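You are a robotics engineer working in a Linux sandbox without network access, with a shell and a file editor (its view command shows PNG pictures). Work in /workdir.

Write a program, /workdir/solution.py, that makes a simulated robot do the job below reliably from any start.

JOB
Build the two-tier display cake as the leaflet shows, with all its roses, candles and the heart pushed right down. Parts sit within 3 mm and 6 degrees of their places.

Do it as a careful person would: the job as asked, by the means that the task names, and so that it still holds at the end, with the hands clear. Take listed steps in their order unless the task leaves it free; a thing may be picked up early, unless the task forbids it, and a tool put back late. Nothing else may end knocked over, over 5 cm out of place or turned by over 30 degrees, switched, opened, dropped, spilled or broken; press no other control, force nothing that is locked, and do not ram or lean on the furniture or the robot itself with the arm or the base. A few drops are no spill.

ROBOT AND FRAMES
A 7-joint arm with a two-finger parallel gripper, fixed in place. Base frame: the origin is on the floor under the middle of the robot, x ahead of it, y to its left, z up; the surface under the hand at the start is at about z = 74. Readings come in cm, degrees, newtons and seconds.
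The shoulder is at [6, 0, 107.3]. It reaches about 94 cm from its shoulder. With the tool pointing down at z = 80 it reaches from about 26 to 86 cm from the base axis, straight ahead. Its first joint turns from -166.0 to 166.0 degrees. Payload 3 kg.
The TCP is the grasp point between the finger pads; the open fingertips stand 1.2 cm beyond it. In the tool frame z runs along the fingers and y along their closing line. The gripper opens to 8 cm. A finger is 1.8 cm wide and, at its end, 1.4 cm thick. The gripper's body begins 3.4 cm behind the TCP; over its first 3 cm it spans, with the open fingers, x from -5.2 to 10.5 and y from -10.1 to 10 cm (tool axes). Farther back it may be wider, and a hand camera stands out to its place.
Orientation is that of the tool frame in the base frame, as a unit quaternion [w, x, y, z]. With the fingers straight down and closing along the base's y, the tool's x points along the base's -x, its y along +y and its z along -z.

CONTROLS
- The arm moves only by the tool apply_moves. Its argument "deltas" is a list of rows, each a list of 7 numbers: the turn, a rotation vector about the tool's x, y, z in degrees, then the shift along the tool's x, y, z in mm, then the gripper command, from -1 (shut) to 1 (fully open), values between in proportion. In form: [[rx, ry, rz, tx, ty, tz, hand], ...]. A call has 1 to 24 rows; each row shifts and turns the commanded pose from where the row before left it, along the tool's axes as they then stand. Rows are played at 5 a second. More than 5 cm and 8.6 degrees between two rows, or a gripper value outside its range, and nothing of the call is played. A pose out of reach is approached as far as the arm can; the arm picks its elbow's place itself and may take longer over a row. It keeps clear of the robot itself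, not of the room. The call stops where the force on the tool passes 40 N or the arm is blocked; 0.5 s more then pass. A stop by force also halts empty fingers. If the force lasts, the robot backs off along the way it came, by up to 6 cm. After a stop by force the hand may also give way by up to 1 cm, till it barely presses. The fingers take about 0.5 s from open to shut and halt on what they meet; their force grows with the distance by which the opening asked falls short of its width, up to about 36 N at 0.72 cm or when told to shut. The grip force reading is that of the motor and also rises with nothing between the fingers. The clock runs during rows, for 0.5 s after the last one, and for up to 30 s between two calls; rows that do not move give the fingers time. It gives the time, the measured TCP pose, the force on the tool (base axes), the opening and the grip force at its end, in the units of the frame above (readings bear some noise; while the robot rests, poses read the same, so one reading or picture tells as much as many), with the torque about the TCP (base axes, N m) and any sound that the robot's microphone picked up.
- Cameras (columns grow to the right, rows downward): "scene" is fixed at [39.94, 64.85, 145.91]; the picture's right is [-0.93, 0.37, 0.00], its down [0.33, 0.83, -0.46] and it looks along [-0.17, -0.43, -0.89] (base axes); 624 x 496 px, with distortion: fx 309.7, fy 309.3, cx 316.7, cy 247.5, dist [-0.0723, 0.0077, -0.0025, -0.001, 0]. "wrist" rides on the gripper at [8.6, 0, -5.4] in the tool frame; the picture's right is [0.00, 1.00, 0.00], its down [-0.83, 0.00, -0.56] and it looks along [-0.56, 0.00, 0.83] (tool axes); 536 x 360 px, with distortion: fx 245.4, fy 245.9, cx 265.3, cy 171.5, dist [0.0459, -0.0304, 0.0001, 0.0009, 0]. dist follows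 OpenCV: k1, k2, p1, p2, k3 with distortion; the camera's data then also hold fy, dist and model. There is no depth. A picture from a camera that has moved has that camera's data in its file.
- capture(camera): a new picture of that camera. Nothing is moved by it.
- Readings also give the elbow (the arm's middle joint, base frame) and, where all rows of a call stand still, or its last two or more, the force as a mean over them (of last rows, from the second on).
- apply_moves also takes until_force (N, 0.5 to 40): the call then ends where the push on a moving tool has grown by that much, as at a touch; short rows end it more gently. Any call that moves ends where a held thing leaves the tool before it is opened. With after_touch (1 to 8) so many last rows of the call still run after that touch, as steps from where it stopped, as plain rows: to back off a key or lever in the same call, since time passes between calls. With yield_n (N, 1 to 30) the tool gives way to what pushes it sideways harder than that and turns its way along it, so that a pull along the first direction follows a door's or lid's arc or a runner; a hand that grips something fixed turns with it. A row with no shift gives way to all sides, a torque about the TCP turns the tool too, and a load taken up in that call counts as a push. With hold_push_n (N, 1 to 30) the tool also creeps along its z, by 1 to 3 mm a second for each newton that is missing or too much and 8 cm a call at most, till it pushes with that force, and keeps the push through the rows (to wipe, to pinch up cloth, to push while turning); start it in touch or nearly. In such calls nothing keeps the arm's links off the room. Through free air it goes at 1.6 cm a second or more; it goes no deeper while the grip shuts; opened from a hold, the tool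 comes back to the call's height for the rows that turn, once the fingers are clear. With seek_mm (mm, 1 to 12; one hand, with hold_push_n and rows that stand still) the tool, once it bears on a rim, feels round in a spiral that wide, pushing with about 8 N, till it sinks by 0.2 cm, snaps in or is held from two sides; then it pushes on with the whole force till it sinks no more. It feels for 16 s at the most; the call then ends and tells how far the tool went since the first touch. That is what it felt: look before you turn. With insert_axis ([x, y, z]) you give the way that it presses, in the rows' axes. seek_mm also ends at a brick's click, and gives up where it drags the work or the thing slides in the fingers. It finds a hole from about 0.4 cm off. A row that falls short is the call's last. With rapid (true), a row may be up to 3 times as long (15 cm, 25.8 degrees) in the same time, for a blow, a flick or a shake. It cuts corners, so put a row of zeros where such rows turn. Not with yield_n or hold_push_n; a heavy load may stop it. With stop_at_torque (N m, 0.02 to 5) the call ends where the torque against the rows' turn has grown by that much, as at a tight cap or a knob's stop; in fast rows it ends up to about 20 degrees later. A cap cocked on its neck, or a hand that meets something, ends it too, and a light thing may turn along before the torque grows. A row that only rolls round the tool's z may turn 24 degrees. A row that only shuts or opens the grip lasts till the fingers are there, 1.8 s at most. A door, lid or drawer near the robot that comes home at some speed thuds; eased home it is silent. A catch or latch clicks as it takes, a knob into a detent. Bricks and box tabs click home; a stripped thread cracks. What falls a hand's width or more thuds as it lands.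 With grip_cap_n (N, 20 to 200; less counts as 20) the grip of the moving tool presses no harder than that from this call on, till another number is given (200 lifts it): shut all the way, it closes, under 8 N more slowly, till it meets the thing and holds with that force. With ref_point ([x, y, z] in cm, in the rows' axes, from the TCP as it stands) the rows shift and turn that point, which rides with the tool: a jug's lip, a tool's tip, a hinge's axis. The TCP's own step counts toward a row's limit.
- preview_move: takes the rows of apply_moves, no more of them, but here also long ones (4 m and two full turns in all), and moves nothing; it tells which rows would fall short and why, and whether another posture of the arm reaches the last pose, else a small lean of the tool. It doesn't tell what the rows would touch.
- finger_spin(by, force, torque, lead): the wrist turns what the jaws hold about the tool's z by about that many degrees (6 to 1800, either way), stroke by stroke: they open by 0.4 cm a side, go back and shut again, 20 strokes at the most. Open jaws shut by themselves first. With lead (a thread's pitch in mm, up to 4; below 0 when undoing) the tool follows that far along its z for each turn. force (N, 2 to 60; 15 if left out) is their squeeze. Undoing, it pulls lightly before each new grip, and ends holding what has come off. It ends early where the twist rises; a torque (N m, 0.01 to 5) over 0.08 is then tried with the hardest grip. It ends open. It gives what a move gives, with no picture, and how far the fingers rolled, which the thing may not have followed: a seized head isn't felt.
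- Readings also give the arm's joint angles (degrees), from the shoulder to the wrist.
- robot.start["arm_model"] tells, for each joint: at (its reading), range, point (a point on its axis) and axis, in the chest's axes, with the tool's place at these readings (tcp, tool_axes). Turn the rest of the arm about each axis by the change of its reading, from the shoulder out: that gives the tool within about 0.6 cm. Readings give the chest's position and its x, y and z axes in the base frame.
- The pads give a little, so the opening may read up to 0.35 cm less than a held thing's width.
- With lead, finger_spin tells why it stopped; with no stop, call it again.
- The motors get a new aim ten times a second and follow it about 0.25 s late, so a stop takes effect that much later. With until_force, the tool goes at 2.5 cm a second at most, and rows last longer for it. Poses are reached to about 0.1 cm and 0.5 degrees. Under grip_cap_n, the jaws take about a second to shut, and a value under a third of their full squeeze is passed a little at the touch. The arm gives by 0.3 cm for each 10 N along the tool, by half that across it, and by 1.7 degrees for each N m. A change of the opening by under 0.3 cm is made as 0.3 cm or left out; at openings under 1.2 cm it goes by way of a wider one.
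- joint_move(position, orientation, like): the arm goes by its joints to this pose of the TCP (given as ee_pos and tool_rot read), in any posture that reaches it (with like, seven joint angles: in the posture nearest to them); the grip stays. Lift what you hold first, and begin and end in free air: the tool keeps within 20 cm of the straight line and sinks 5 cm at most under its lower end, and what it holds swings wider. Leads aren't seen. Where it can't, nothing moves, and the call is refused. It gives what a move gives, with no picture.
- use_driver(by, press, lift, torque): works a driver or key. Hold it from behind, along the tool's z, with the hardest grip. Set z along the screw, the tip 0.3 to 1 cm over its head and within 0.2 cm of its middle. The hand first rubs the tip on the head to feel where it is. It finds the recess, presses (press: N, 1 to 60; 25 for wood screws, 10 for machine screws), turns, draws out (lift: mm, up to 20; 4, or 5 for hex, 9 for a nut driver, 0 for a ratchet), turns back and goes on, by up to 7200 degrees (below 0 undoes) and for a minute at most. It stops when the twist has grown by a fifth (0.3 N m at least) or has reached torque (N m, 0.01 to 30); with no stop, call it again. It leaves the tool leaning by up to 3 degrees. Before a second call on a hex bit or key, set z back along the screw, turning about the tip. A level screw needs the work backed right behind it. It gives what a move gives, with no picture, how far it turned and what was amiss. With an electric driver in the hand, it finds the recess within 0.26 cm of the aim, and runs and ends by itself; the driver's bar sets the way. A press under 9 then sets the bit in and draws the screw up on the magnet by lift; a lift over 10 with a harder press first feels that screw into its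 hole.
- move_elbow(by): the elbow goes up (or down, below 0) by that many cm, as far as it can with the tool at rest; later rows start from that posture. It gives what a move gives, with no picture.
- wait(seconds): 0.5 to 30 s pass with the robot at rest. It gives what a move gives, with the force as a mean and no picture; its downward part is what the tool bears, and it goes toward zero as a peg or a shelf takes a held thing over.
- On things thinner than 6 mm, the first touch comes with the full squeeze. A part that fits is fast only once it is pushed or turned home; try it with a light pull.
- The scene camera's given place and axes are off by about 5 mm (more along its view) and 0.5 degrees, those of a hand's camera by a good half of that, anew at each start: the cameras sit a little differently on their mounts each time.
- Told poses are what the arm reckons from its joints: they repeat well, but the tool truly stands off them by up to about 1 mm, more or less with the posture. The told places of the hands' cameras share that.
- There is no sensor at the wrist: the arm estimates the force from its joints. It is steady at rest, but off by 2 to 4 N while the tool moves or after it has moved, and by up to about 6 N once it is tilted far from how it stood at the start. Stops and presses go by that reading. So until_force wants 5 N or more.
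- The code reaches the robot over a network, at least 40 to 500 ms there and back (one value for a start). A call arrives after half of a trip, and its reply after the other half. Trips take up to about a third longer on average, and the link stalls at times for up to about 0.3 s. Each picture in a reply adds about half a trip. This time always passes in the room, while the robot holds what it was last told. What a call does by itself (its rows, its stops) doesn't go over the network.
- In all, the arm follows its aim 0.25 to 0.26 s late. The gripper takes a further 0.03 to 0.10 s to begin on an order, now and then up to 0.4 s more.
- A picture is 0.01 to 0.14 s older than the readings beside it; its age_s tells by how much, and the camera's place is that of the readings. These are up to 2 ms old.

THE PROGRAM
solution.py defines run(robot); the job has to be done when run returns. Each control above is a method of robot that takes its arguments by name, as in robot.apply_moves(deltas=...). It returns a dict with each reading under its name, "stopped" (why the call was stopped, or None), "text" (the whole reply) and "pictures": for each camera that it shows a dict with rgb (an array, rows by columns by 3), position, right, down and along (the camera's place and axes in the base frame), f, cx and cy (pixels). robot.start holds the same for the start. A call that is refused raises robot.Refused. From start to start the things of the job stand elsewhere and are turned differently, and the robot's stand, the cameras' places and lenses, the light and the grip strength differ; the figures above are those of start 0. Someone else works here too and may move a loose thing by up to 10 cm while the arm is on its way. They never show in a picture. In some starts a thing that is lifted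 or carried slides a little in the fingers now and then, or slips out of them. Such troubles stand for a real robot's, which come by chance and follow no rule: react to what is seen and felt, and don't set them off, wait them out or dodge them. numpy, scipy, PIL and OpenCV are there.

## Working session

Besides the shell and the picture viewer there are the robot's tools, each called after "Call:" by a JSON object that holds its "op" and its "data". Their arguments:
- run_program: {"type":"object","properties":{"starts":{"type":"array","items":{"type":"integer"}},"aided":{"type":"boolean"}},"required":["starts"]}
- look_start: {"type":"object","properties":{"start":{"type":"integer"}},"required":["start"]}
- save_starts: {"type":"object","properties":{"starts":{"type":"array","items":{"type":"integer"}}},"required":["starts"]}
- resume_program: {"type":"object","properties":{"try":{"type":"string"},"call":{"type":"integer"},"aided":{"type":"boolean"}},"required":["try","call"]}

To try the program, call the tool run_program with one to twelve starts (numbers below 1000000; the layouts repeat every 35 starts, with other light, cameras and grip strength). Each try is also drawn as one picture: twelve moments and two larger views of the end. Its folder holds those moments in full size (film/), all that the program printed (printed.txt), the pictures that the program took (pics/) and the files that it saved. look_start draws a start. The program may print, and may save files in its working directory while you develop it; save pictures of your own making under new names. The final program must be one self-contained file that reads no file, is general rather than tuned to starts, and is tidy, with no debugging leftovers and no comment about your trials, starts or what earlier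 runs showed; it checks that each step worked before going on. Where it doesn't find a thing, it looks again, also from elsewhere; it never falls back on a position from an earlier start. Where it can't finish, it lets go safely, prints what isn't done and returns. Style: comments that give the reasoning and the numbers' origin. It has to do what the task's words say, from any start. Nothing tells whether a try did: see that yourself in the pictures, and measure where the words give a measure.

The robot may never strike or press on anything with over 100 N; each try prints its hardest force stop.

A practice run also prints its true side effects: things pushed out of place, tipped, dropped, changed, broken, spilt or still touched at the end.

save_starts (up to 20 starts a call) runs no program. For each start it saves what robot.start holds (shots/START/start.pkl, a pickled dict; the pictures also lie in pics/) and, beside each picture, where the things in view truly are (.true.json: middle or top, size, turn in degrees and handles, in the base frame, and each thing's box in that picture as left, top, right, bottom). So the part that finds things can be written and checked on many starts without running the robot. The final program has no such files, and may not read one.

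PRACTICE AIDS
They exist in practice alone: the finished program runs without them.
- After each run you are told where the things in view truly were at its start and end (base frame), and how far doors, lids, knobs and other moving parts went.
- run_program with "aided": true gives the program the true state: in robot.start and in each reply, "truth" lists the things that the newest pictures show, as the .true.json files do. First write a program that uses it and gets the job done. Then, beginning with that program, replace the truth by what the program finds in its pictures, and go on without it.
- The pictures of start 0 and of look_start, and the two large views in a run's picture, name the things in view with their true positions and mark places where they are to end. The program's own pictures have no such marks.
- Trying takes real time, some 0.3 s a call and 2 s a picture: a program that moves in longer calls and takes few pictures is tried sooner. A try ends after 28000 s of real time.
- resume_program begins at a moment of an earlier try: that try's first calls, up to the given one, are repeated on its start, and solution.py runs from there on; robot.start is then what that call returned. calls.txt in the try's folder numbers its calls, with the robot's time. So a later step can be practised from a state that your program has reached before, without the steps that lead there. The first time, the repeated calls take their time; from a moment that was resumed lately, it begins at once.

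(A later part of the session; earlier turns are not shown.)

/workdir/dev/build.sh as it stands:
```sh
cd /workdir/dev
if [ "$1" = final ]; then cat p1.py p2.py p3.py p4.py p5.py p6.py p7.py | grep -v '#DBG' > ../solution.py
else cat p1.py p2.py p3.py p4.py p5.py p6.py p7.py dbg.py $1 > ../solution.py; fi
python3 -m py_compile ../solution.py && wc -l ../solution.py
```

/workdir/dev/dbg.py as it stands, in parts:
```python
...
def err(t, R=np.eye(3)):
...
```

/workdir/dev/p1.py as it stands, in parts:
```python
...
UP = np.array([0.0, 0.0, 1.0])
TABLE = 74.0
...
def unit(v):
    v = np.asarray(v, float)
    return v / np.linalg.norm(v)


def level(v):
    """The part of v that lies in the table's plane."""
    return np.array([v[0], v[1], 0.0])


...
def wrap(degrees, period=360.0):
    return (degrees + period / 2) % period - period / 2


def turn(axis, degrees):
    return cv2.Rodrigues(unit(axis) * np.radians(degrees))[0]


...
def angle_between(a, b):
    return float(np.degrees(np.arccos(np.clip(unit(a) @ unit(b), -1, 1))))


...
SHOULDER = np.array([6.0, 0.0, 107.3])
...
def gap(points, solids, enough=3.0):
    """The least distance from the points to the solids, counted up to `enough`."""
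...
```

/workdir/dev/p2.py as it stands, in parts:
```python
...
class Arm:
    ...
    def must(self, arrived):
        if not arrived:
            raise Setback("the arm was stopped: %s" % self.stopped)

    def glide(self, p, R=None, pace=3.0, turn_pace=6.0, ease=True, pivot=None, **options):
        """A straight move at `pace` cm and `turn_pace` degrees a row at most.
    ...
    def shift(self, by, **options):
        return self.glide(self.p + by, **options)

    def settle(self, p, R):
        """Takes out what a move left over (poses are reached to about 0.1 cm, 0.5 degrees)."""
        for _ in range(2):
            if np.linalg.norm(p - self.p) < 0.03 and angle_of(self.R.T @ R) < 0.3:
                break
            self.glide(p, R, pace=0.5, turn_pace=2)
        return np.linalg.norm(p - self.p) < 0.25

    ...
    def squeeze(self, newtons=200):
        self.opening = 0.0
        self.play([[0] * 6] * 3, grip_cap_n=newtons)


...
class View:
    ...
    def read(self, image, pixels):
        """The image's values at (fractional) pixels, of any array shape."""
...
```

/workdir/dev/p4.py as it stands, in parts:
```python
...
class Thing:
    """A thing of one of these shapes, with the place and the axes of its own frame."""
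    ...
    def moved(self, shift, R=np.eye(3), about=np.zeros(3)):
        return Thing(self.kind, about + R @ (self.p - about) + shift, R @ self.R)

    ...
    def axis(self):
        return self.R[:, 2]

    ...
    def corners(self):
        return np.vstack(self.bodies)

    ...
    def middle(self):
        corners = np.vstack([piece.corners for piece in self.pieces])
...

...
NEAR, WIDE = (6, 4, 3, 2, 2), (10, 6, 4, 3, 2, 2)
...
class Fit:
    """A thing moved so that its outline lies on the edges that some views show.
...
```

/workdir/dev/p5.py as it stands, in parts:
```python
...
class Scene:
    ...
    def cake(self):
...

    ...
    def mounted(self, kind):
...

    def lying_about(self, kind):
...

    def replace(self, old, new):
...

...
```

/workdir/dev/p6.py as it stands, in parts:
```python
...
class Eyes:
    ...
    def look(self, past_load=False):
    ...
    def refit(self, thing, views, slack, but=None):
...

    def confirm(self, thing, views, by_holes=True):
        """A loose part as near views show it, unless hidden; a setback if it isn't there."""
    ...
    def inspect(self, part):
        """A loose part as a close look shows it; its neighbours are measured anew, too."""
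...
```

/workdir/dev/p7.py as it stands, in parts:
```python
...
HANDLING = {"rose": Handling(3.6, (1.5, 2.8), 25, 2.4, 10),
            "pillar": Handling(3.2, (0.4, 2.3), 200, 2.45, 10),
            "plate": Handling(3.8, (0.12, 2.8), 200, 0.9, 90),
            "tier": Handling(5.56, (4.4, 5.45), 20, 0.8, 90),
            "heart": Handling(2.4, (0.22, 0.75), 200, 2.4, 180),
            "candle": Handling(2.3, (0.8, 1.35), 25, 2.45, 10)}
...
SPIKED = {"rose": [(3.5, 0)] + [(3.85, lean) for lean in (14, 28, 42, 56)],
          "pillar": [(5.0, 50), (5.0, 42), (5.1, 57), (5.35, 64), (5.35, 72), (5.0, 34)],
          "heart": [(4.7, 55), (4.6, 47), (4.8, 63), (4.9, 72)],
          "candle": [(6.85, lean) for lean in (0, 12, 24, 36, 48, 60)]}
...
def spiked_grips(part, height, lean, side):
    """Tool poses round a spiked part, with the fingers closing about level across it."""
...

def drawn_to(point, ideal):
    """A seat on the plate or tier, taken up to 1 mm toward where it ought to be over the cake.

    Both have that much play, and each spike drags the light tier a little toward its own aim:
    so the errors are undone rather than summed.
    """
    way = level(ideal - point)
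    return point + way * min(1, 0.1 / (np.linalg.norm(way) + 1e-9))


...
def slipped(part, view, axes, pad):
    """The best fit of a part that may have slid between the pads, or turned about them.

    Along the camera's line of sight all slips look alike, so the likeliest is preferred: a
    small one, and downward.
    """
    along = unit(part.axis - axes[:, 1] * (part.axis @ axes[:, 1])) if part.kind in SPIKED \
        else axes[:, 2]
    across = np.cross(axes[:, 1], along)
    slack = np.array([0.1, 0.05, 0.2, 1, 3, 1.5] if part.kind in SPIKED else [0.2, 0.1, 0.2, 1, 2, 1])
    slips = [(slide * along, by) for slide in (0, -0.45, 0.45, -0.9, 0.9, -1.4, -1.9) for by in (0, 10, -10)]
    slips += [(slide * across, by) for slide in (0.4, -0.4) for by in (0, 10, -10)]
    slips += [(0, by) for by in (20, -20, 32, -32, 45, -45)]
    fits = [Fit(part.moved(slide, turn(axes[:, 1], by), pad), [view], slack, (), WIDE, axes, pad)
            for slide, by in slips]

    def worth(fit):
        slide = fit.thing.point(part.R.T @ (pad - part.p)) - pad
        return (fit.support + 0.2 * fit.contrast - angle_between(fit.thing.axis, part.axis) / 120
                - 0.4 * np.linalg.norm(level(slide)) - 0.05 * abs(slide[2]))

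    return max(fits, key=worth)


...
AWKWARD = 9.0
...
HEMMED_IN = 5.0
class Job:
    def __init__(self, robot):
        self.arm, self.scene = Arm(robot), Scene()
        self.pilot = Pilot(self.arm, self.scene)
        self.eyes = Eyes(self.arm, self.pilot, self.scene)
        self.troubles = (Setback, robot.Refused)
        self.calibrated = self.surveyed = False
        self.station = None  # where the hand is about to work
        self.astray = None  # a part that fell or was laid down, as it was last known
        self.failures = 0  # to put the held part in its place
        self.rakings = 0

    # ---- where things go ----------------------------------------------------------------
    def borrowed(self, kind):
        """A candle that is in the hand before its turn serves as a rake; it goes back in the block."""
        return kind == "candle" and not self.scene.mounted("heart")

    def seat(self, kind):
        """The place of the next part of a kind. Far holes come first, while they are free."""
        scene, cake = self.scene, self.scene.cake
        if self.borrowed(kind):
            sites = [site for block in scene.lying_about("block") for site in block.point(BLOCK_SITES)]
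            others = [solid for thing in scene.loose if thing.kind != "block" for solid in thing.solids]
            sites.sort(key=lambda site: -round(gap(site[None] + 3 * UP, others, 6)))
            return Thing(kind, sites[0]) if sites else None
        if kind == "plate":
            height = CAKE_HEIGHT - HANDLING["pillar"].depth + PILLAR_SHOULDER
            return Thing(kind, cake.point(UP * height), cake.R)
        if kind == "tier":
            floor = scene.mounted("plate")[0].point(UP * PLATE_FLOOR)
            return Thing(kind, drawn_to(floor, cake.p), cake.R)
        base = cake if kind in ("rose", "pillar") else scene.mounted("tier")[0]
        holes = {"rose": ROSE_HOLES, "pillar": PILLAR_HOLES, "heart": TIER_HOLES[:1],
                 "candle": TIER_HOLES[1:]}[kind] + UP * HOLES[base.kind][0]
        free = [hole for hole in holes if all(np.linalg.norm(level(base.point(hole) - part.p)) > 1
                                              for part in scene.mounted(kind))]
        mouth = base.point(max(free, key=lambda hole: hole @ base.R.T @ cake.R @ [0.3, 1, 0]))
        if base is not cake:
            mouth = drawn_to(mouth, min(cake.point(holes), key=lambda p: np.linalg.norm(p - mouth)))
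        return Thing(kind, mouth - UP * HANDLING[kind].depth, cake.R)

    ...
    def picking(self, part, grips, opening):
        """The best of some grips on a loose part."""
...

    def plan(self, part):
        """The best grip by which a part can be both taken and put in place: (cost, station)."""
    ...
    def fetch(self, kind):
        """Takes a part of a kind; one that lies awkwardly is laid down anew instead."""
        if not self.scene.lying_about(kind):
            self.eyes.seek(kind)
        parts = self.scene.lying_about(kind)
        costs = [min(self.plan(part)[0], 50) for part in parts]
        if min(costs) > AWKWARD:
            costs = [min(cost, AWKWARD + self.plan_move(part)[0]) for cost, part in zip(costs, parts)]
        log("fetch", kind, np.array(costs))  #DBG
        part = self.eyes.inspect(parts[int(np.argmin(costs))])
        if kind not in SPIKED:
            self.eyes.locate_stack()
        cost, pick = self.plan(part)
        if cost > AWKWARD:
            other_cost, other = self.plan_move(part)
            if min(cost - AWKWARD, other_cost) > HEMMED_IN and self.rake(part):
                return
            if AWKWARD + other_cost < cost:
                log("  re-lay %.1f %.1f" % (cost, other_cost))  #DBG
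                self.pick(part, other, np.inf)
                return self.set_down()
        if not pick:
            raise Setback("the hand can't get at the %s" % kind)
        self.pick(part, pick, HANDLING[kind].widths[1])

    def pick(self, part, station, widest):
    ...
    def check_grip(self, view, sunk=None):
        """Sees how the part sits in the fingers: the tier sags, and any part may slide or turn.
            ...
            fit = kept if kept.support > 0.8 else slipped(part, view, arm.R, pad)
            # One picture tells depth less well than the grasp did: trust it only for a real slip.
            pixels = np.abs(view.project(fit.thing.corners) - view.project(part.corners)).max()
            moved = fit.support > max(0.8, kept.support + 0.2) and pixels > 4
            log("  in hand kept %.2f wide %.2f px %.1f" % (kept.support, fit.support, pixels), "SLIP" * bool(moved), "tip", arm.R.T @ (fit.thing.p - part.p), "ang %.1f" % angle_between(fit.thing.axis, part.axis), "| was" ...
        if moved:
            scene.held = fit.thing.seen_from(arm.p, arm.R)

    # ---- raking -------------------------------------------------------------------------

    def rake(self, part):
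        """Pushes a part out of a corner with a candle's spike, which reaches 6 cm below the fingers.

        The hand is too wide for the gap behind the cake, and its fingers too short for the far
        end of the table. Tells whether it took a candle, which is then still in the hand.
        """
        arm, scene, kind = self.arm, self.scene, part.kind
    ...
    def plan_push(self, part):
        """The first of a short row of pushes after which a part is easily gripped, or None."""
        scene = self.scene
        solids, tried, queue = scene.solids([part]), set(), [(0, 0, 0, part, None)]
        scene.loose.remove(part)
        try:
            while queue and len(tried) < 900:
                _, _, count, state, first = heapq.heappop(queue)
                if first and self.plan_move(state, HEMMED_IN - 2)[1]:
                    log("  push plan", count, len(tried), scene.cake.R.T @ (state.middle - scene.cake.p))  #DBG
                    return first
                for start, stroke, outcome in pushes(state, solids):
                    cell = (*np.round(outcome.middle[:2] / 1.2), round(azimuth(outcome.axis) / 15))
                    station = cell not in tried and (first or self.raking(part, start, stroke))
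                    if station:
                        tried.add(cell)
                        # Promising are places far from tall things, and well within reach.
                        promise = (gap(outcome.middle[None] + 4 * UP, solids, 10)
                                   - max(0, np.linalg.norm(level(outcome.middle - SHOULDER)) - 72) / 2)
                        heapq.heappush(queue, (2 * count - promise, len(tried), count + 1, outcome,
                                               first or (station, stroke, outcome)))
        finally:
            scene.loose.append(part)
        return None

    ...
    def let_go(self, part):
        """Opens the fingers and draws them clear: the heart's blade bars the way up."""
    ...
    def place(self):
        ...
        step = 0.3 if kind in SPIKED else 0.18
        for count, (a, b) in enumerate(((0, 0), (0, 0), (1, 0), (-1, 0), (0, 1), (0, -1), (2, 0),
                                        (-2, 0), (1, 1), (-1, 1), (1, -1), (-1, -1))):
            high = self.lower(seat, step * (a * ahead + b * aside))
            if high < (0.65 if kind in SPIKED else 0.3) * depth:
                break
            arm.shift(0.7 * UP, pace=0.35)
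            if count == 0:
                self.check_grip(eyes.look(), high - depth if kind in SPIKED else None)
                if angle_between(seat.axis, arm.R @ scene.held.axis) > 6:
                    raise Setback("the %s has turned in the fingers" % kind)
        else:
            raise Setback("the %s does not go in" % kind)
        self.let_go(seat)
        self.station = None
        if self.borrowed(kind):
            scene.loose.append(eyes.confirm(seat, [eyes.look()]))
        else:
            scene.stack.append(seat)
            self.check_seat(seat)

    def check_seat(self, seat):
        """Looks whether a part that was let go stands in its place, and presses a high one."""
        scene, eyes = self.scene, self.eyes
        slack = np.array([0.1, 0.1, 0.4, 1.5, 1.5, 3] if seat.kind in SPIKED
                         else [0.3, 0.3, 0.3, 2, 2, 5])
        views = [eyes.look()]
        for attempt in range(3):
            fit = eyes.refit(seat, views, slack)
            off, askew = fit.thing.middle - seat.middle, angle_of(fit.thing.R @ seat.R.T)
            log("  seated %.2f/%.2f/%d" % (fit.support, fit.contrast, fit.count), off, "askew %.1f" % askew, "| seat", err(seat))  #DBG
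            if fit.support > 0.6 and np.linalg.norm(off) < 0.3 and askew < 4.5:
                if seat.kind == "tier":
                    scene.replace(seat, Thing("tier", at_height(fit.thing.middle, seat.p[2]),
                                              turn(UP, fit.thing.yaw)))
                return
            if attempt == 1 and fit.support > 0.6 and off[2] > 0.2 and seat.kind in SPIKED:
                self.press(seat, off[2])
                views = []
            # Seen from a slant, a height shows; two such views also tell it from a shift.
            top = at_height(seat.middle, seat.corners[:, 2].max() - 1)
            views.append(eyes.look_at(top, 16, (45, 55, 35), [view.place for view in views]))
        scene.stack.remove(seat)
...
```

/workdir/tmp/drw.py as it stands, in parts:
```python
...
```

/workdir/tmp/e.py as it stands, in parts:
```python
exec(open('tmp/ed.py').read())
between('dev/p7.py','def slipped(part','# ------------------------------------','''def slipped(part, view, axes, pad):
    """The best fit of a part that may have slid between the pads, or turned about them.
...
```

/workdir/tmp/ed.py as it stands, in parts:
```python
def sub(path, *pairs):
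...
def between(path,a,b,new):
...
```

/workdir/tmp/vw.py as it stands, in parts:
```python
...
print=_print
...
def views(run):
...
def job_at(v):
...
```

```bash
cd /workdir; cat dev/p1.py
```

```text
import heapq
from collections import namedtuple
from copy import copy
from functools import cached_property
from itertools import product
from math import dist

import cv2
import numpy as np
from scipy import ndimage
from scipy.optimize import least_squares
from scipy.spatial.transform import Rotation

UP = np.array([0.0, 0.0, 1.0])
TABLE = 74.0


# --------------------------------------------------------------------------------------
# Vectors and turns
# --------------------------------------------------------------------------------------

def unit(v):
    v = np.asarray(v, float)
    return v / np.linalg.norm(v)


def level(v):
    """The part of v that lies in the table's plane."""
    return np.array([v[0], v[1], 0.0])


def at_height(p, z):
    return np.array([p[0], p[1], z])


def heading(degrees):
    a = np.radians(degrees)
    return np.array([np.cos(a), np.sin(a), 0.0])


def azimuth(v):
    return float(np.degrees(np.arctan2(v[1], v[0])))


def wrap(degrees, period=360.0):
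    return (degrees + period / 2) % period - period / 2


def turn(axis, degrees):
    return cv2.Rodrigues(unit(axis) * np.radians(degrees))[0]


def turn_vector(R):
    return Rotation.from_matrix(R).as_rotvec()


def turn_by(vector):
    return cv2.Rodrigues(np.asarray(vector, float))[0]


def angle_of(R):
    return float(np.degrees(np.arccos(np.clip((np.trace(R) - 1) / 2, -1, 1))))


def angle_between(a, b):
    return float(np.degrees(np.arccos(np.clip(unit(a) @ unit(b), -1, 1))))


def swing(a, b):
    """The smallest turn that takes direction a to direction b."""
    axis = np.cross(unit(a), unit(b))
    if np.linalg.norm(axis) < 1e-9:
        axis = frame(a)[:, 0]
    return turn(axis, angle_between(a, b))


def frame(z, x=None):
    """Axes (as columns) with the given z, and with x as near to the given one as can be."""
    z = unit(z)
    x = np.eye(3)[np.argmin(np.abs(z))] if x is None else np.asarray(x, float)
    x = unit(x - z * (x @ z))
    return np.column_stack([x, np.cross(z, x), z])


# --------------------------------------------------------------------------------------
# The arm's kinematics (link lengths and joint ranges as robot.start["arm_model"] has them)
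# --------------------------------------------------------------------------------------

SHOULDER = np.array([6.0, 0.0, 107.3])
UPPER_ARM = np.array([8.25, 0.0, 31.6])
FOREARM = np.array([-8.25, 0.0, 38.4])
WRIST_TO_TCP = np.array([-8.8, 0.0, 20.7])
# Joint 4 reads 27 degrees with the arm stretched; 36 keeps it off that singular posture.
RANGES = np.array([[-164, 164], [-99, 99], [-164, 164], [36, 174], [-164, 164], [-33, 179],
                   [-209, 119]], float)


def about_z(a):
    R = np.zeros(np.shape(a) + (3, 3))
    R[..., 0, 0] = R[..., 1, 1] = np.cos(a)
    R[..., 1, 0] = np.sin(a)
    R[..., 0, 1] = -np.sin(a)
    R[..., 2, 2] = 1
    return R


def about_y(a):
    R = np.zeros(np.shape(a) + (3, 3))
    R[..., 0, 0] = R[..., 2, 2] = np.cos(a)
    R[..., 0, 2] = np.sin(a)
    R[..., 2, 0] = -np.sin(a)
    R[..., 1, 1] = 1
    return R


def chain(joints):
    """For one posture: the seven joints' axes, a point on each, the TCP and the tool's axes."""
    q = np.radians(joints)
    z, y = about_z(q), about_y(q)
    first = z[0] @ y[1]
    upper = first @ z[2]
    elbow = SHOULDER + upper @ UPPER_ARM
    fore = upper @ y[3]
    wrist = elbow + fore @ FOREARM
    last = fore @ z[4] @ y[5]
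    p = wrist + last @ WRIST_TO_TCP
    axes = np.array([UP, first[:, 1], upper[:, 2], upper[:, 1], fore[:, 2], last[:, 1], last[:, 2]])
    return axes, np.array([SHOULDER] * 3 + [elbow, wrist, wrist, p]), p, last @ z[6]


def forward(joints):
    return chain(joints)[2:]


def follow(joints, p, R):
    """The posture that a short straight move ends in: the arm turns its joints least."""
    q = np.array(joints, float)
    for _ in range(8):
        axes, points, now, facing = chain(q)
        # Turns count 30 cm to the radian, about the length of the hand and wrist.
        error = np.concatenate([p - now, 30 * cv2.Rodrigues(R @ facing.T)[0].ravel()])
        if np.abs(error).max() < 0.05:
            return q if ((q > RANGES[:, 0]) & (q < RANGES[:, 1])).all() else None
        J = np.hstack([np.cross(axes, now - points), 30 * axes]).T
        q += np.degrees(J.T @ np.linalg.solve(J @ J.T + 0.5 * np.eye(6), error))
    return None


def postures(p, R):
    """All postures that reach a tool pose, in closed form for each 3 degrees of joint 7."""
    q7 = np.radians(np.arange(RANGES[6, 0], RANGES[6, 1], 3.0))
    last = R @ about_z(-q7)
    to_shoulder = np.einsum("nji,nj->ni", last, SHOULDER - p + last @ WRIST_TO_TCP)
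    a, b = np.linalg.norm(UPPER_ARM), np.linalg.norm(FOREARM)
    cosine = ((to_shoulder ** 2).sum(1) - a * a - b * b) / (2 * a * b)
    stretched = np.arctan2(UPPER_ARM[0], UPPER_ARM[2]) - np.arctan2(FOREARM[0], FOREARM[2])
    q4 = np.arccos(np.clip(cosine, -1, 1)) + stretched
    in_forearm = -(FOREARM + about_y(-q4) @ UPPER_ARM)
    ratio = in_forearm[:, 2] / np.hypot(to_shoulder[:, 0], to_shoulder[:, 2])
    wrist = p - last @ WRIST_TO_TCP - SHOULDER
    # The wrist keeps 20 cm from the robot's own column.
    ok = ((np.abs(cosine) < 1) & (np.abs(ratio) < 1)
          & (np.linalg.norm(np.maximum(wrist, [-np.inf, -np.inf, 0]), axis=1) > 20))
    if not ok.any():
        return np.empty((0, 7))
    q7, last, to_shoulder, q4, in_forearm, ratio = (
        v[ok] for v in (q7, last, to_shoulder, q4, in_forearm, ratio))
    found = []
    for sign in (1, -1):
        q6 = sign * np.arccos(ratio) - np.arctan2(to_shoulder[:, 0], to_shoulder[:, 2])
        w = np.einsum("nij,nj->ni", about_y(q6), to_shoulder)
        q5 = np.arctan2(0, in_forearm[:, 0]) - np.arctan2(w[:, 1], w[:, 0])
        upper = last @ about_y(-q6) @ about_z(-q5) @ about_y(-q4)
        for side in (1, -1):
            found.append(np.column_stack([
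                np.arctan2(side * upper[:, 1, 2], side * upper[:, 0, 2]),
                side * np.arccos(np.clip(upper[:, 2, 2], -1, 1)),
                np.arctan2(side * upper[:, 2, 1], -side * upper[:, 2, 0]), q4, q5, q6, q7]))
    middle = RANGES.mean(1)
    q = wrap(np.degrees(np.vstack(found)) - middle) + middle
    facing = np.abs(wrap(q[:, 0] - azimuth(p - SHOULDER))) < 75
    return q[((q > RANGES[:, 0]) & (q < RANGES[:, 1])).all(1) & facing]


def strain(q):
    """How awkward a posture is: near a joint's end, elbow swung out, leaning back."""
    margin = np.minimum(q - RANGES[:, 0] + [0, 0, 0, 12, 0, 0, 0], RANGES[:, 1] - q)
    return ((np.maximum(0, 25 - margin) ** 2).sum(-1) / 100 + (q[..., 2] / 50) ** 2
            + (q[..., 4] / 110) ** 2 + (np.maximum(0, -25 - q[..., 1]) / 15) ** 2)


def best_posture(p, R):
    q = postures(p, R)
    return q[np.argmin(strain(q))] if len(q) else None


# --------------------------------------------------------------------------------------
# Room for the hand: points on the robot against simple solids
# --------------------------------------------------------------------------------------

def box_skin(xs, ys, zs, step):
    """Points on the faces of a box."""
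    axes = [np.linspace(lo, hi, int(np.ceil((hi - lo) / step)) + 1) for lo, hi in (xs, ys, zs)]
    grid = np.stack(np.meshgrid(*axes, indexing="ij"), -1)
    outer = np.ones(grid.shape[:3], bool)
    outer[1:-1, 1:-1, 1:-1] = False
    return grid[outer]


def hand_body():
    """The gripper's body in the tool frame, as measured on its pictures and by touch."""
    body = box_skin((-2.2, 2.2), (-9.2, 9.2), (-10.5, -3.4), 0.8)
    back = -3.4 - body[:, 2]
    body[:, 0] *= 1 + back / 17
    body[:, 1] *= 1 + 0.1 * np.minimum(back / 1.5, 1)
    camera = box_skin((-1.3, 1.3), (-2.1, 2.1), (-2.4, 0.1), 0.8) @ CAMERA_BLOCK.T + CAMERA_PLACE
    bracket = np.linspace([8.5, 0, -7], [3, 0, -10], 8)
    return np.vstack([body, camera, bracket + [0, 1, 0], bracket - [0, 1, 0],
                      box_skin((-5.2, -2.5), (-2.1, 2.1), (-9.2, -4.6), 0.8),
                      box_skin((-3.6, 3.6), (-9, 9), (-17, -10.5), 1.8)])


def finger():
    """One finger, y counted outward from its pad: 1.4 thick at the tip, 2.4 farther back."""
    points = box_skin((-0.9, 0.9), (0, 1.35), (-3.4, 1.2), 0.46)
    back = np.clip((-0.3 - points[:, 2]) / 1.7, 0, 1)
    points[:, 0] *= 1 + 0.17 * back
    points[:, 1] *= 1 + 0.78 * back
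    return points


CAMERA_PLACE = np.array([8.6, 0.0, -5.4])
CAMERA_AXES = np.column_stack([[0, 1, 0], [-0.8275, 0, -0.5613], [-0.5613, 0, 0.8275]])
CAMERA_BLOCK = CAMERA_AXES[:, [1, 0, 2]]
HAND_BODY, FINGER = hand_body(), finger()


def finger_points(opening):
    one = FINGER + [0, opening / 2, 0]
    return np.vstack([one, one * [1, -1, 1]])


def arm_balls(joints):
    """Centres and radii of balls that cover the wrist, the forearm and the elbow."""
    axes, points, p, R = chain(joints)
    elbow, wrist, across = points[3], points[4], axes[5]
    centres = [p - R[:, 2] * back for back in (14.5, 19, 24.5)]
    centres += [(centres[1] + wrist) / 2, wrist, wrist + 7 * across, wrist - 7 * across]
    centres += [wrist + (elbow - wrist) * t for t in (0.2, 0.4, 0.6, 0.8, 1.0)]
    return np.array(centres), np.array([4.8, 5, 5.5, 5.5, 6, 5.5, 5.5, 9, 8, 7, 8, 10])


class Can:
    """A cylinder from one end's middle to the other's."""

    def __init__(self, a, b, radius):
        self.centre, self.axis = (a + b) / 2, unit(b - a)
        self.half, self.radius = np.linalg.norm(b - a) / 2, radius
        self.size = np.hypot(self.half, radius)

    def distance(self, points):
        d = points - self.centre
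        along = d @ self.axis
        out = np.sqrt(np.maximum((d * d) @ np.ones(3) - along ** 2, 0)) - self.radius
        over = np.abs(along) - self.half
        return (np.hypot(np.maximum(out, 0), np.maximum(over, 0))
                + np.minimum(np.maximum(out, over), 0))


class Box:
    def __init__(self, centre, axes, size):
        self.centre, self.axes, self.half = centre, axes, np.asarray(size, float) / 2
        self.size = np.linalg.norm(self.half)

    def distance(self, points):
        d = np.abs((points - self.centre) @ self.axes) - self.half
        return np.linalg.norm(np.maximum(d, 0), axis=-1) + np.minimum(d.max(-1), 0)


def gap(points, solids, enough=3.0):
    """The least distance from the points to the solids, counted up to `enough`."""
    middle = (points.min(0) + points.max(0)) / 2
    spread = np.sqrt(((points - middle) ** 2).sum(1).max())
    least = enough
    for solid in solids:
        if (dist(solid.centre, middle) - solid.size - spread < least
                and solid.distance(middle) - spread < least):
            least = min(least, solid.distance(points).min())
    return least


def arm_gap(joints, solids):
    centres, radii = arm_balls(joints)
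    return min([(centres[:, 2] - radii).min() - TABLE]
               + [(solid.distance(centres) - radii).min() for solid in solids])
```

View /workdir/tmp/a.png

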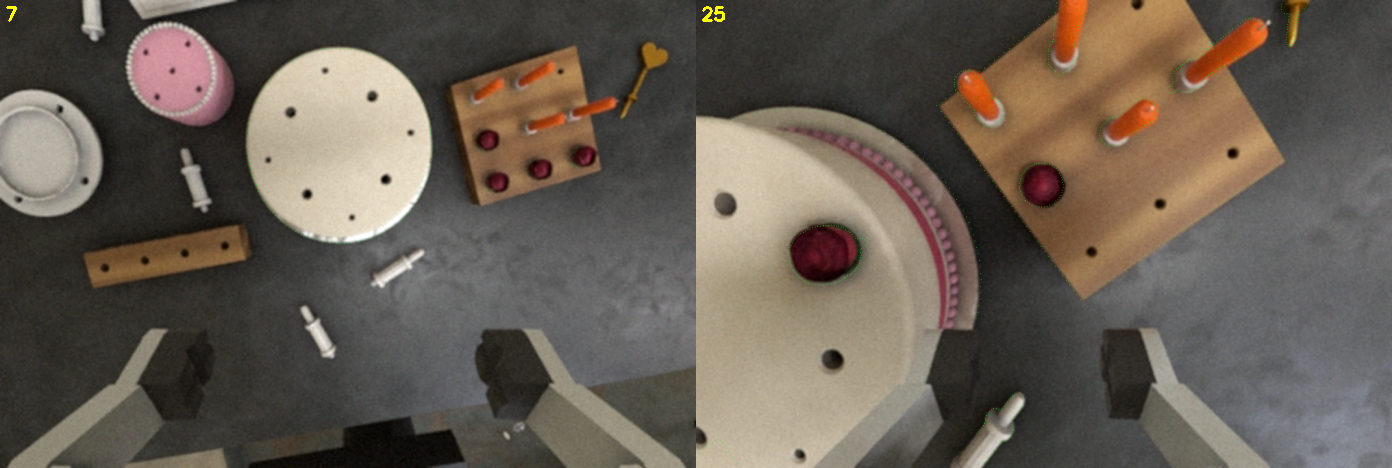

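```bash
cd /workdir; cat > tmp/hy.py <<'E'
exec(open('/workdir/tmp/vw.py').read().split("if __name__")[0])
for run in sys.argv[1:]:
    V=views(run); out=[]; last=None
    for i,v in enumerate(V):
        T={t['name']:t for t in v.r['truth']}
        h,t=T.get('heart topper'),T.get('top tier')
        if not (t and t['centre'][2]>89): continue
        s=(round(wrap(t['yaw']-v.sc.cake.yaw,90),1), h and h['centre'][2]>94 and (round(wrap(h['yaw']-v.sc.cake.yaw,180),1),h['centre'][2]), )
        if s!=last: out.append('%d:%s'%(i,s))
        last=s
    print(run,' '.join(out))
E
OMP_NUM_THREADS=1 python3 tmp/hy.py 039_start15 039_start13 039_start12 039_start16 039_start17; rm -f tmp/a.png; python3 tmp/vw.py 039_start15 "[100,102,103]" 1 3
```

```text
039_start15 92:(-0.4, False) 93:(0.6, False) 101:(0.6, (84.6, 100.5)) 102:(0.6, (3.6, 101.5)) 103:(-0.4, (3.6, 95.5)) 113:(0.6, (4.6, 95.5)) 123:(1.6, (5.6, 95.5))
039_start13 75:(-0.1, False) 79:(-0.1, (-10.1, 100.4)) 80:(-0.1, (-0.1, 101.4)) 81:(-0.1, (-0.1, 95.5)) 91:(-1.1, (-1.1, 95.5)) 101:(-2.1, (-1.1, 95.5))
039_start12 71:(-1.2, False) 72:(0.8, False) 73:(-0.2, False) 81:(-0.2, (64.8, 100.5)) 82:(-0.2, (-0.2, 101.5)) 83:(-0.2, (-0.2, 98.4)) 84:(0.8, (-0.2, 95.5)) 89:(-0.2, (-1.2, 95.5)) 94:(0.8, (-0.2, 95.5)) 99:(-0.2, (-1.2, 95.5))
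039_start16 107:(-0.7, False) 111:(-0.7, (-55.7, 100.3)) 112:(-0.7, (0.3, 101.4)) 113:(-0.7, (1.3, 95.5)) 123:(-0.7, (0.3, 95.5)) 133:(0.3, (1.3, 95.5))
039_start17 70:(-1.2, False) 71:(-0.2, False) 79:(-0.2, (-55.2, 100.5)) 80:(-0.2, (-2.2, 101.3)) 81:(-0.2, (-2.2, 95.5)) 86:(-1.2, (-3.2, 95.5)) 91:(-0.2, (-2.2, 95.5))
```

View /workdir/tmp/a.png

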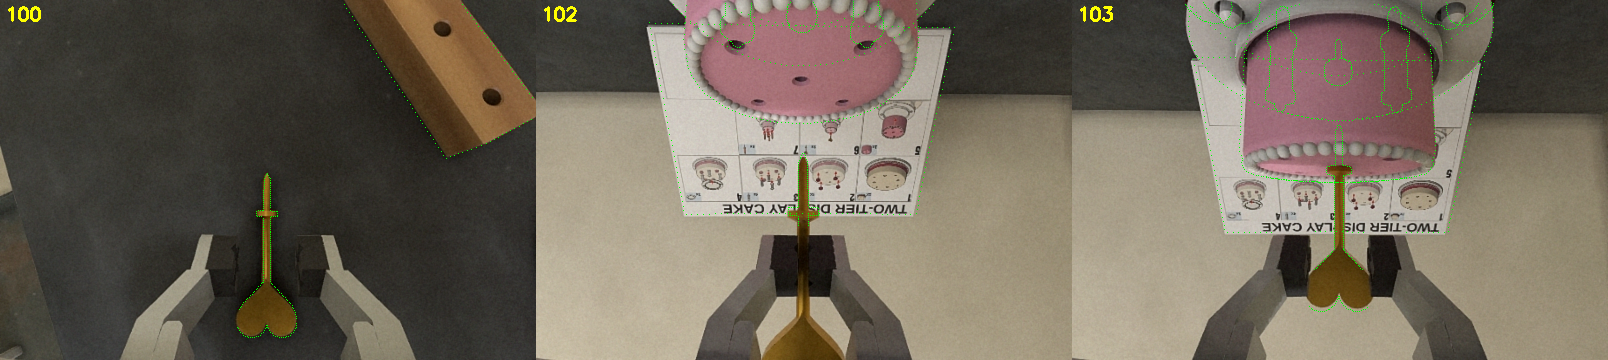

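```bash
cd /workdir; cat > tmp/hy2.py <<'E'
exec(open('/workdir/tmp/vw.py').read().split("if __name__")[0])
for d in sorted(glob.glob('/workdir/runs/03[3-9]_start*')):
    run=d.split('/')[-1]
    try: V=views(run)
    except Exception as e: continue
    for i,v in enumerate(V):
        if v.sc.mounted('heart'):
            seat=v.sc.mounted('heart')[0]; j=job_at(v); T={t['name']:t for t in v.r['truth']}; h=T.get('heart topper')
            o=[]
            for sl in (3,8):
                f=j.eyes.refit(seat,[v],np.array([0.1,0.1,0.4,1.5,1.5,sl])); o.append('%.2f %5.1f'%(f.support,wrap(f.thing.yaw-seat.yaw)))
            print(run,i,'true %5.1f'%wrap(h['yaw']-seat.yaw,180),o,'lean %.0f'%angle_between(v.r['R'][:,2],-UP)); break
E
OMP_NUM_THREADS=1 python3 tmp/hy2.py
```

```text
034_start11 66 true   1.1 ['1.00   1.0', '0.99   1.1'] lean 64
034_start14 72 true   0.2 ['0.91   0.0', '0.91   0.2'] lean 55
034_start2 67 true   0.7 ['0.85   1.0', '0.86   1.0'] lean 47
034_start8 81 true   0.4 ['0.94   0.0', '0.94   0.0'] lean 47
034_start9 82 true   0.4 ['0.97   0.8', '0.96   0.8'] lean 72
035_start1 101 true   0.6 ['0.92   0.7', '0.92   0.8'] lean 55
035_start10 71 true  -0.1 ['0.96   0.0', '0.96   0.0'] lean 55
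035_start3 71 true  -0.1 ['0.91   0.4', '0.91   0.6'] lean 47
035_start4 88 true   0.4 ['0.85   0.8', '0.85   0.9'] lean 47
035_start6 80 true   0.3 ['0.78   0.6', '0.79   0.8'] lean 47
038_start27 110 true   0.2 ['0.99   0.3', '0.99   0.3'] lean 72
038_start5 93 true   2.4 ['0.94   1.4', '0.90   1.8'] lean 55
038_start7 151 true  -0.1 ['0.86   0.1', '0.86   0.2'] lean 55
039_start12 84 true  -0.2 ['0.92  -0.2', '0.92  -0.2'] lean 44
039_start13 81 true  -0.1 ['0.98   0.2', '0.98   0.2'] lean 72
039_start15 103 true   3.6 ['0.90   3.0', '0.92   4.5'] lean 48
039_start16 113 true   1.3 ['0.99   0.5', '0.99   0.6'] lean 63
039_start17 81 true  -2.2 ['0.86  -0.8', '0.84  -1.5'] lean 47
```

```bash
cd /workdir; cat tmp/sl.py; cat tmp/ed.py; cat dev/p2.py | sed -n 1,135p
```

```text
exec(open('/workdir/tmp/vw.py').read().split("if __name__")[0])
L=[]
def log(*a): L.append(' '.join(map(str,a)))
for run in sys.argv[1:]:
  V=views(run)
  for i,v in enumerate(V[:-1]):
    if v.held and not V[i+1].held and v.held[0].kind!='tier' or (run,i) in (('034_start11',80),('035_start6',13),('034_start9',38)):
        j=job_at(v); j.check_grip(v)
        if float(L[-1].split()[3])<0.75: print(run[1:],i,v.held[0].kind,L[-1][10:])

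def sub(path, *pairs):
    s=open(path).read()
    for a,b in pairs:
        assert s.count(a)==1,(path,a,s.count(a))
        s=s.replace(a,b)
    open(path,'w').write(s)
def between(path,a,b,new):
    s=open(path).read(); i=s.index(a); j=s.index(b,i) if b else len(s); open(path,'w').write(s[:i]+new+s[j:])


# --------------------------------------------------------------------------------------
# The arm
# --------------------------------------------------------------------------------------

class Setback(Exception):
    """A step did not go as planned; the job looks again and tries anew."""


class Arm:
    """The robot's controls in base-frame terms, with the newest readings."""

    def __init__(self, robot):
        self.robot = robot
        self.opening = 8.0
        self.note(robot.start)

    def note(self, reply):
        self.reply = reply
        self.p = np.array(reply["ee_pos"], float)
        w, x, y, z = reply["tool_rot"]
        self.R = Rotation.from_quat([x, y, z, w]).as_matrix()
        self.q = np.array(reply["joint angles"], float)
        self.width = float(reply["gripper_width"])
        self.force = np.array(reply.get("mean force") or reply["wrist_force"], float)
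        self.stopped = reply.get("stopped")

    def play(self, rows, **options):
        """Plays rows of (turn, shift); tells whether they all ran."""
        hand = self.opening / 4 - 1
        rows = [[float(v) for v in row] + [float(hand)] for row in rows]
        for first in range(0, len(rows), 24):
            self.note(self.robot.apply_moves(deltas=rows[first:first + 24], **options))
            if self.stopped:
                return False
        return True

    def must(self, arrived):
        if not arrived:
            raise Setback("the arm was stopped: %s" % self.stopped)

    def glide(self, p, R=None, pace=3.0, turn_pace=6.0, ease=True, pivot=None, **options):
        """A straight move at `pace` cm and `turn_pace` degrees a row at most.

        With `pivot` (tool frame) it is that point which goes straight, not the TCP.
        """
        R = self.R if R is None else R
        pivot = np.zeros(3) if pivot is None else pivot
        start, end = self.p + self.R @ pivot, p + R @ pivot
        vector = turn_vector(self.R.T @ R)
        count = max(np.linalg.norm(p - self.p) / pace,
                    np.degrees(np.linalg.norm(vector)) / turn_pace, 1)
        ease = ease and count > 1
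        # Each call ends at rest, so a long move is eased call by call.
        calls = int(np.ceil(count * (1.5 if ease else 1) / 24))
        t = np.linspace(0, 1, int(np.ceil(count * (1.5 if ease else 1) / calls)) + 1)
        t = t * t * (3 - 2 * t) if ease else t
        origin = self.R
        for call in range(calls):
            shares = (call + t) / calls
            axes = [origin @ turn_by(vector * s) for s in shares]
            places = [start + (end - start) * s - A @ pivot for s, A in zip(shares, axes)]
            rows = [[*np.degrees(vector * (shares[i + 1] - shares[i])),
                     *(10 * axes[i].T @ (places[i + 1] - places[i]))] for i in range(len(t) - 1)]
            if not self.play(rows, **options):
                return False
        return True

    def shift(self, by, **options):
        return self.glide(self.p + by, **options)

    def settle(self, p, R):
        """Takes out what a move left over (poses are reached to about 0.1 cm, 0.5 degrees)."""
        for _ in range(2):
            if np.linalg.norm(p - self.p) < 0.03 and angle_of(self.R.T @ R) < 0.3:
                break
            self.glide(p, R, pace=0.5, turn_pace=2)
        return np.linalg.norm(p - self.p) < 0.25

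    def feel(self, by, force=5.0, pace=0.1):
        """Moves slowly until something pushes back; tells whether it did.

        The force reading errs by up to 4 N on the move, so a touch counts only if it repeats.
        """
        goal, R, last = self.p + by, self.R, None
        for _ in range(5):
            if self.glide(goal, R, pace=pace, ease=False, until_force=force):
                return False
            if force > 8 or (last is not None and np.linalg.norm(self.p - last) < 0.12):
                break
            last = self.p
        return True

    def swing_to(self, posture):
        p, R = forward(posture)
        x, y, z, w = Rotation.from_matrix(R).as_quat()
        self.note(self.robot.joint_move(position=[float(v) for v in p],
                                        orientation=[float(v) for v in (w, x, y, z)],
                                        like=[float(v) for v in posture]))
        return not self.stopped

    def set_opening(self, opening):
        self.opening = float(np.clip(opening, 0, 8))
        self.play([[0] * 6] * 2)

    def squeeze(self, newtons=200):
        self.opening = 0.0
        self.play([[0] * 6] * 3, grip_cap_n=newtons)


# --------------------------------------------------------------------------------------
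# Pictures
# --------------------------------------------------------------------------------------

def ramp(values, zero, one):
    return np.clip((values - zero) / (one - zero), 0, 1)


def colour_classes(rgb):
    """How much each pixel looks like each colour of the kit, from 0 to 1.

    The bounds lie halfway between the colours' log ratios, red/green and green/blue: wood
    (0.3, 0.35), gold (0.3, 1.1), orange (0.9, 1.5), pink (0.35, -0.05), red (1.3, -0.4).
    """
    red, green, blue = np.moveaxis(np.log(cv2.GaussianBlur(rgb, (0, 0), 0.6) + 4), -1, 0)
    warm, yellow = red - green, green - blue
    golden = yellow - 1.3 * warm
    classes = {
        # Graded, since the table's sheen comes near to a shaded white.
        "white": (ramp(green, np.log(55), np.log(200)) * ramp(np.abs(warm), 0.24, 0.14)
                  * ramp(yellow, 0.4, 0.25)),
        "wood": (ramp(warm, 0.12, 0.22) * ramp(warm, 0.7, 0.55) * ramp(yellow, 0.08, 0.2)
                 * ramp(golden, 0.45, 0.25)),
        "gold": ramp(golden, 0.15, 0.4) * ramp(warm, 0.7, 0.55) * ramp(warm, -0.2, -0.05),
```

```bash
cd /workdir; cat > tmp/e1.py <<'E'
exec(open('tmp/ed.py').read())
P='dev/p7.py'
sub(P,('''        self.rakings = 0
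''','''        self.hemmed_in = []  # the places of parts for whose sake a candle was borrowed
'''),
('''        """A candle that is in the hand before its turn serves as a rake; it goes back in the block."""
''','''        """A candle in the hand before its turn was in the way or is a rake: it goes back."""
'''),
('''            sites.sort(key=lambda site: -round(gap(site[None] + 3 * UP, others, 6)))
            return Thing(kind, sites[0]) if sites else None
''','''            free = [site for site in sites if gap(site[None] + 3 * UP, others) > 2.5]
            free.sort(key=lambda site: 2 * overreach(site) - dist(site, self.hemmed_in[-1]))
            return Thing(kind, free[0]) if free else None
'''),
('''            if min(cost - AWKWARD, other_cost) > HEMMED_IN and self.rake(part):
                return
''','''            if min(cost - AWKWARD, other_cost) > HEMMED_IN \\
                    and (self.rake(part) or self.make_room(part)):
                return
'''),
('''                        promise = (gap(outcome.middle[None] + 4 * UP, solids, 10)
                                   - max(0, np.linalg.norm(level(outcome.middle - SHOULDER)) - 72) / 2)
''','''                        promise = (gap(outcome.middle[None] + 4 * UP, solids, 10)
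                                   - overreach(outcome.middle) / 2)
'''),
('''def drawn_to(point, ideal):''','''def overreach(point):
    """How far a place lies beyond the 72 cm within which the hand can lean every way."""
    return max(0, np.linalg.norm(level(point - SHOULDER)) - 72)


def drawn_to(point, ideal):'''),
('''        self.let_go(seat)
        self.station = None
        if self.borrowed(kind):
            scene.loose.append(eyes.confirm(seat, [eyes.look()]))
        else:
            scene.stack.append(seat)
            self.check_seat(seat)
''','''        self.let_go(seat)
        self.station = None
        if self.borrowed(kind):
            scene.loose.append(eyes.confirm(seat, [eyes.look()]))
            return
        scene.stack.append(seat)
        if kind == "heart":
            self.square_heart(seat)
        self.check_seat(seat)

    def square_heart(self, seat):
        """Its round stem may have rolled between the fingers, where its blade is out of sight."""
        arm, eyes = self.arm, self.eyes
        p, R = arm.p, arm.R
        for _ in range(3):
            fit = eyes.refit(seat, [eyes.look()], np.array([0.1, 0.1, 0.4, 1.5, 1.5, 6]))
            error = wrap(fit.thing.yaw - seat.yaw)
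            log("  heart turn %.1f %.2f" % (error, fit.support), err(seat))  #DBG
            # The picture tells the turn to about a degree.
            if abs(error) < 2 or fit.support < 0.6 or dist(fit.thing.middle, seat.middle) > 0.4:
                return
            arm.must(arm.shift(3.5 * R[:, 2], pace=0.5, until_force=10))
            arm.settle(p + 3.5 * R[:, 2], R)
            arm.squeeze(20)
            back = turn(UP, -np.clip(error, -10, 10))
            arm.glide(seat.p + back @ (arm.p - seat.p), back @ arm.R, turn_pace=2)
            self.let_go(seat)
            arm.must(arm.glide(p, R))
'''),
('''                self.check_grip(eyes.look(), high - depth if kind in SPIKED else None)
''','''                # On the hole's chamfer a tip stops up to 0.45 below the top, which tells nothing.
                sunk = 0 if -0.45 < high - depth < 0.1 else high - depth
                self.check_grip(eyes.look(), sunk if kind in SPIKED else None)
'''),
)
between(P,'''    # ---- raking ---''','''        for _ in range(8):
            push = self.plan_push(part)''','''    # ---- parts that the hand can't get at -----------------------------------------------

    def borrow(self, candles, part):
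        """Takes the handiest of some candles for the sake of a part; tells whether it did."""
        height, handling = SPIKED["candle"][0][0], HANDLING["candle"]
        picks = [(self.picking(candle, spiked_grips(candle, height, 0, 1), handling.opening), candle)
                 for candle in candles if candle.axis[2] > 0.95]
        picks = [pick for pick in picks if pick[0]]
        if not picks or len(self.hemmed_in) >= 8 or not self.borrowed("candle"):
            return False
        station, candle = min(picks, key=lambda pick: pick[0].cost)
        self.hemmed_in.append(part.middle)
        self.pick(self.eyes.inspect(candle), station, handling.widths[1])
        return True

    def make_room(self, part):
        """Takes the candle that most bars the way to a part, to put it back farther off."""
        scene, costs = self.scene, {}
        for candle in scene.lying_about("candle"):
            distance = np.linalg.norm(level(candle.p - part.middle))
            if distance < 12:
                scene.loose.remove(candle)
                costs[candle] = min(self.plan(part)[0], 50) + distance / 10
                scene.loose.append(candle)
        log("  make room", np.array(list(costs.values())))  #DBG
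        return any(self.borrow([candle], part) for candle in sorted(costs, key=costs.get))

    def rake(self, part):
        """Pushes a part out of a corner with a candle's spike, 6 cm below the fingers.

        The hand is too wide for the gap behind the cake, and its fingers too short for the far
        end of the table. Tells whether it took a candle, which is then still in the hand.
        """
        arm, scene = self.arm, self.scene
        if part.kind not in SPIKED or part.corners[:, 2].min() > TABLE + 0.4 \\
                or not self.borrow(scene.lying_about("candle"), part):
            return False
''')
between(P,'''    along = unit(part.axis - axes[:, 1]''','''    def worth(fit):''','''    x, y, z = axes.T
    if part.kind in SPIKED:
        along = unit(part.axis - y * (part.axis @ y))
        slack = np.array([0.1, 0.05, 0.2, 1, 3, 1.5])
        slides = [by * along for by in (0, -0.45, 0.45, -0.9, 0.9, -1.4, -1.9)]
        slides += [by * np.cross(y, along) for by in (0.4, -0.4)]
        turns = [turn(y, by) for by in (0, 10, -10)]
    else:
        # The plate is clamped at its edge, and sags.
        slack = np.array([0.2, 0.1, 0.2, 3, 3, 1])
        slides = [0 * z, 0.4 * z]
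        turns = [turn(x, sag) @ turn(y, by) for sag in (0, 7, -7, 15, -15) for by in (0, 9, -9)]
    slips = list(product(slides, turns)) + [(0, turn(y, by)) for by in (20, -20, 32, -32, 45, -45)]
    fits = [Fit(part.moved(slide, R, pad), [view], slack, (), WIDE, axes, pad) for slide, R in slips]

''')
E
python3 tmp/e1.py && bash dev/build.sh && cat > tmp/sl2.py <<'E'
exec(open('/workdir/tmp/vw.py').read().split("if __name__")[0])
L=[]
def log(*a): L.append(' '.join(map(str,a)))
kinds=sys.argv[1].split(',')
for d in sorted(glob.glob('/workdir/runs/03[4-9]_start*')+glob.glob('/workdir/runs/0[4-9]?_start*')):
  run=d.split('/')[-1]
  try: V=views(run)
  except Exception: continue
  for i,v in enumerate(V[:-1]):
    if v.held and v.held[0].kind in kinds and (not V[i+1].held or not V[i-1].held and v.held[0].kind=='plate'):
        j=job_at(v); j.check_grip(v)
        if float(L[-1].split()[3])<0.75 or 'SLIP' in L[-1]: print(run[1:],i,v.held[0].kind,L[-1][10:].replace('  ',' '))
E
OMP_NUM_THREADS=1 python3 tmp/sl2.py plate
```

```text
2554 ../solution.py
34_start14 60 plate kept 0.35 wide 0.94 px 17.6 SLIP tip [0.05 0.22 0.35] ang 3.1 | was e[ 0.  -0.16 -0.33] t0/3 y-0.1 fit e[0.06 0.03 0.03] t3/3 y-0.3
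35_start10 59 plate kept 0.24 wide 0.98 px 38.3 SLIP tip [-0.02 0.44 0.83] ang 7.1 | was e[-0.04 -0.34 -0.9 ] t0/7 y0.2 fit e[-0.05 0.03 -0.03] t7/7 y0.4
39_start15 86 plate kept 0.62 wide 0.97 px 7.0 SLIP tip [ 0.02 -0.09 0. ] ang 0.7 | was e[0.04 0.12 0. ] t0/1 y-0.5 fit e[0.06 0.02 0. ] t1/1 y-0.1
```

```bash
cd /workdir; (OMP_NUM_THREADS=1 python3 tmp/sl2.py pillar,heart,candle > tmp/o1.txt &  OMP_NUM_THREADS=1 python3 tmp/sl2.py rose > tmp/o2.txt; wait); sed 's/\[ /[/g; s/ \]/]/g; s/-0\./-./g; s/\([ [/]\)0\./\1./g; s/  */ /g' tmp/o1.txt; wc -l tmp/o2.txt; grep SLIP tmp/o2.txt | sed 's/\[ /[/g; s/ \]/]/g; s/-0\./-./g; s/\([ [/]\)0\./\1./g; s/  */ /g'
```

```text
34_start11 65 heart kept .49 wide 1.00 px 6.5 SLIP tip [.05 .03 .03] ang .8 | was e[-.11 -. .08] t0/1 y-5.2 fit e[-.09 .04 .06] t1/1 y-1.0
34_start11 83 candle kept .67 wide .95 px 25.5 SLIP tip [-1.04 -.06 .74] ang 9.7 | was e[.32 .1 -.57] t0/10 fit e[.01 .06 .1] t10/10
34_start14 39 pillar kept .47 wide .85 px 5.4 SLIP tip [.09 .03 .24] ang 1.0 | was e[-.05 .03 -.02] t0/2 fit e[. .04 .16] t1/2
34_start14 54 pillar kept .51 wide .65 px 23.3 tip [-1.7 .01 .8] ang 2.3 | was e[-.09 .02 .19] t0/0 fit e[-1.85 .03 .84] t2/0
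34_start9 39 pillar kept .32 wide .66 px 23.9 tip [-1.58 -.05 1.02] ang 3.2 | was e[.09 .11 .17] t0/6 fit e[-1.59 .09 .98] t3/6
35_start1 78 pillar kept .47 wide .90 px 12.1 SLIP tip [.26 .08 .57] ang 6.7 | was e[-.03 .06 .02] t0/1 fit e[.06 .14 .14] t7/1
35_start3 53 pillar kept .73 wide .73 px 1.2 tip [. .05 -.01] ang .6 | was e[-.13 -. .03] t0/0 fit e[-.12 . .03] t1/0
35_start4 55 pillar kept .59 wide .65 px 1.8 tip [-.01 -.1 .04] ang .5 | was e[.04 -. -.04] t0/0 fit e[.03 -.06 -.01] t1/0
35_start4 65 pillar kept .57 wide .72 px 13.3 tip [.29 .06 .58] ang 6.1 | was e[-.01 -.03 -.05] t0/1 fit e[.12 .02 .11] t6/1
38_start5 54 pillar kept .67 wide .76 px 3.6 tip [.03 .01 .] ang 1.0 | was e[-.01 .01 .03] t0/1 fit e[-. .05 -.03] t1/1
38_start7 79 pillar kept .39 wide .79 px 11.9 tip [.29 -.02 .02] ang 3.3 | was e[-.13 -.06 -.19] t0/0 fit e[.01 -.1 .02] t4/0
38_start7 171 candle kept .63 wide .99 px 43.1 SLIP tip [-.22 . 1.53] ang 1.4 | was e[.07 .02 -1.49] t0/1 fit e[-.04 .02 .04] t1/1
39_start15 107 candle kept .26 wide .90 px 3.8 tip [-.02 -.17 .06] ang .4 | was e[.01 .1 -.02] t0/1 fit e[-.01 -.04 .04] t0/1
39_start16 49 pillar kept .67 wide .78 px 3.2 tip [.16 -.03 .05] ang 1.5 | was e[-.11 -. .08] t0/0 fit e[.01 -.05 .04] t2/0
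39_start16 95 pillar kept .73 wide .88 px 7.6 tip [.11 -.04 .35] ang 2.9 | was e[.02 -.02 .11] t0/2 fit e[.06 -.05 .26] t3/2
22 tmp/o2.txt
34_start14 13 rose kept .52 wide 1.00 px 6.0 SLIP tip [-.43 -. .08] ang .2 | was e[.09 -.06 .14] t0/0 fit e[-.35 -.06 .23] t0/0
34_start14 24 rose kept .50 wide .86 px 4.2 SLIP tip [-.15 .2 .02] ang 2.3 | was e[.11 -.11 .09] t0/3 fit e[-.02 .02 .1] t2/3
35_start7 18 rose kept .48 wide .90 px 10.3 SLIP tip [-.22 -.02 -.24] ang .4 | was e[.24 .06 .31] t0/1 fit e[. .04 .08] t0/1
39_start12 28 rose kept .77 wide .97 px 4.1 SLIP tip [-.04 -.01 .17] ang .5 | was e[-.09 -.03 -.04] t0/1 fit e[-.13 -.03 .13] t0/1
```

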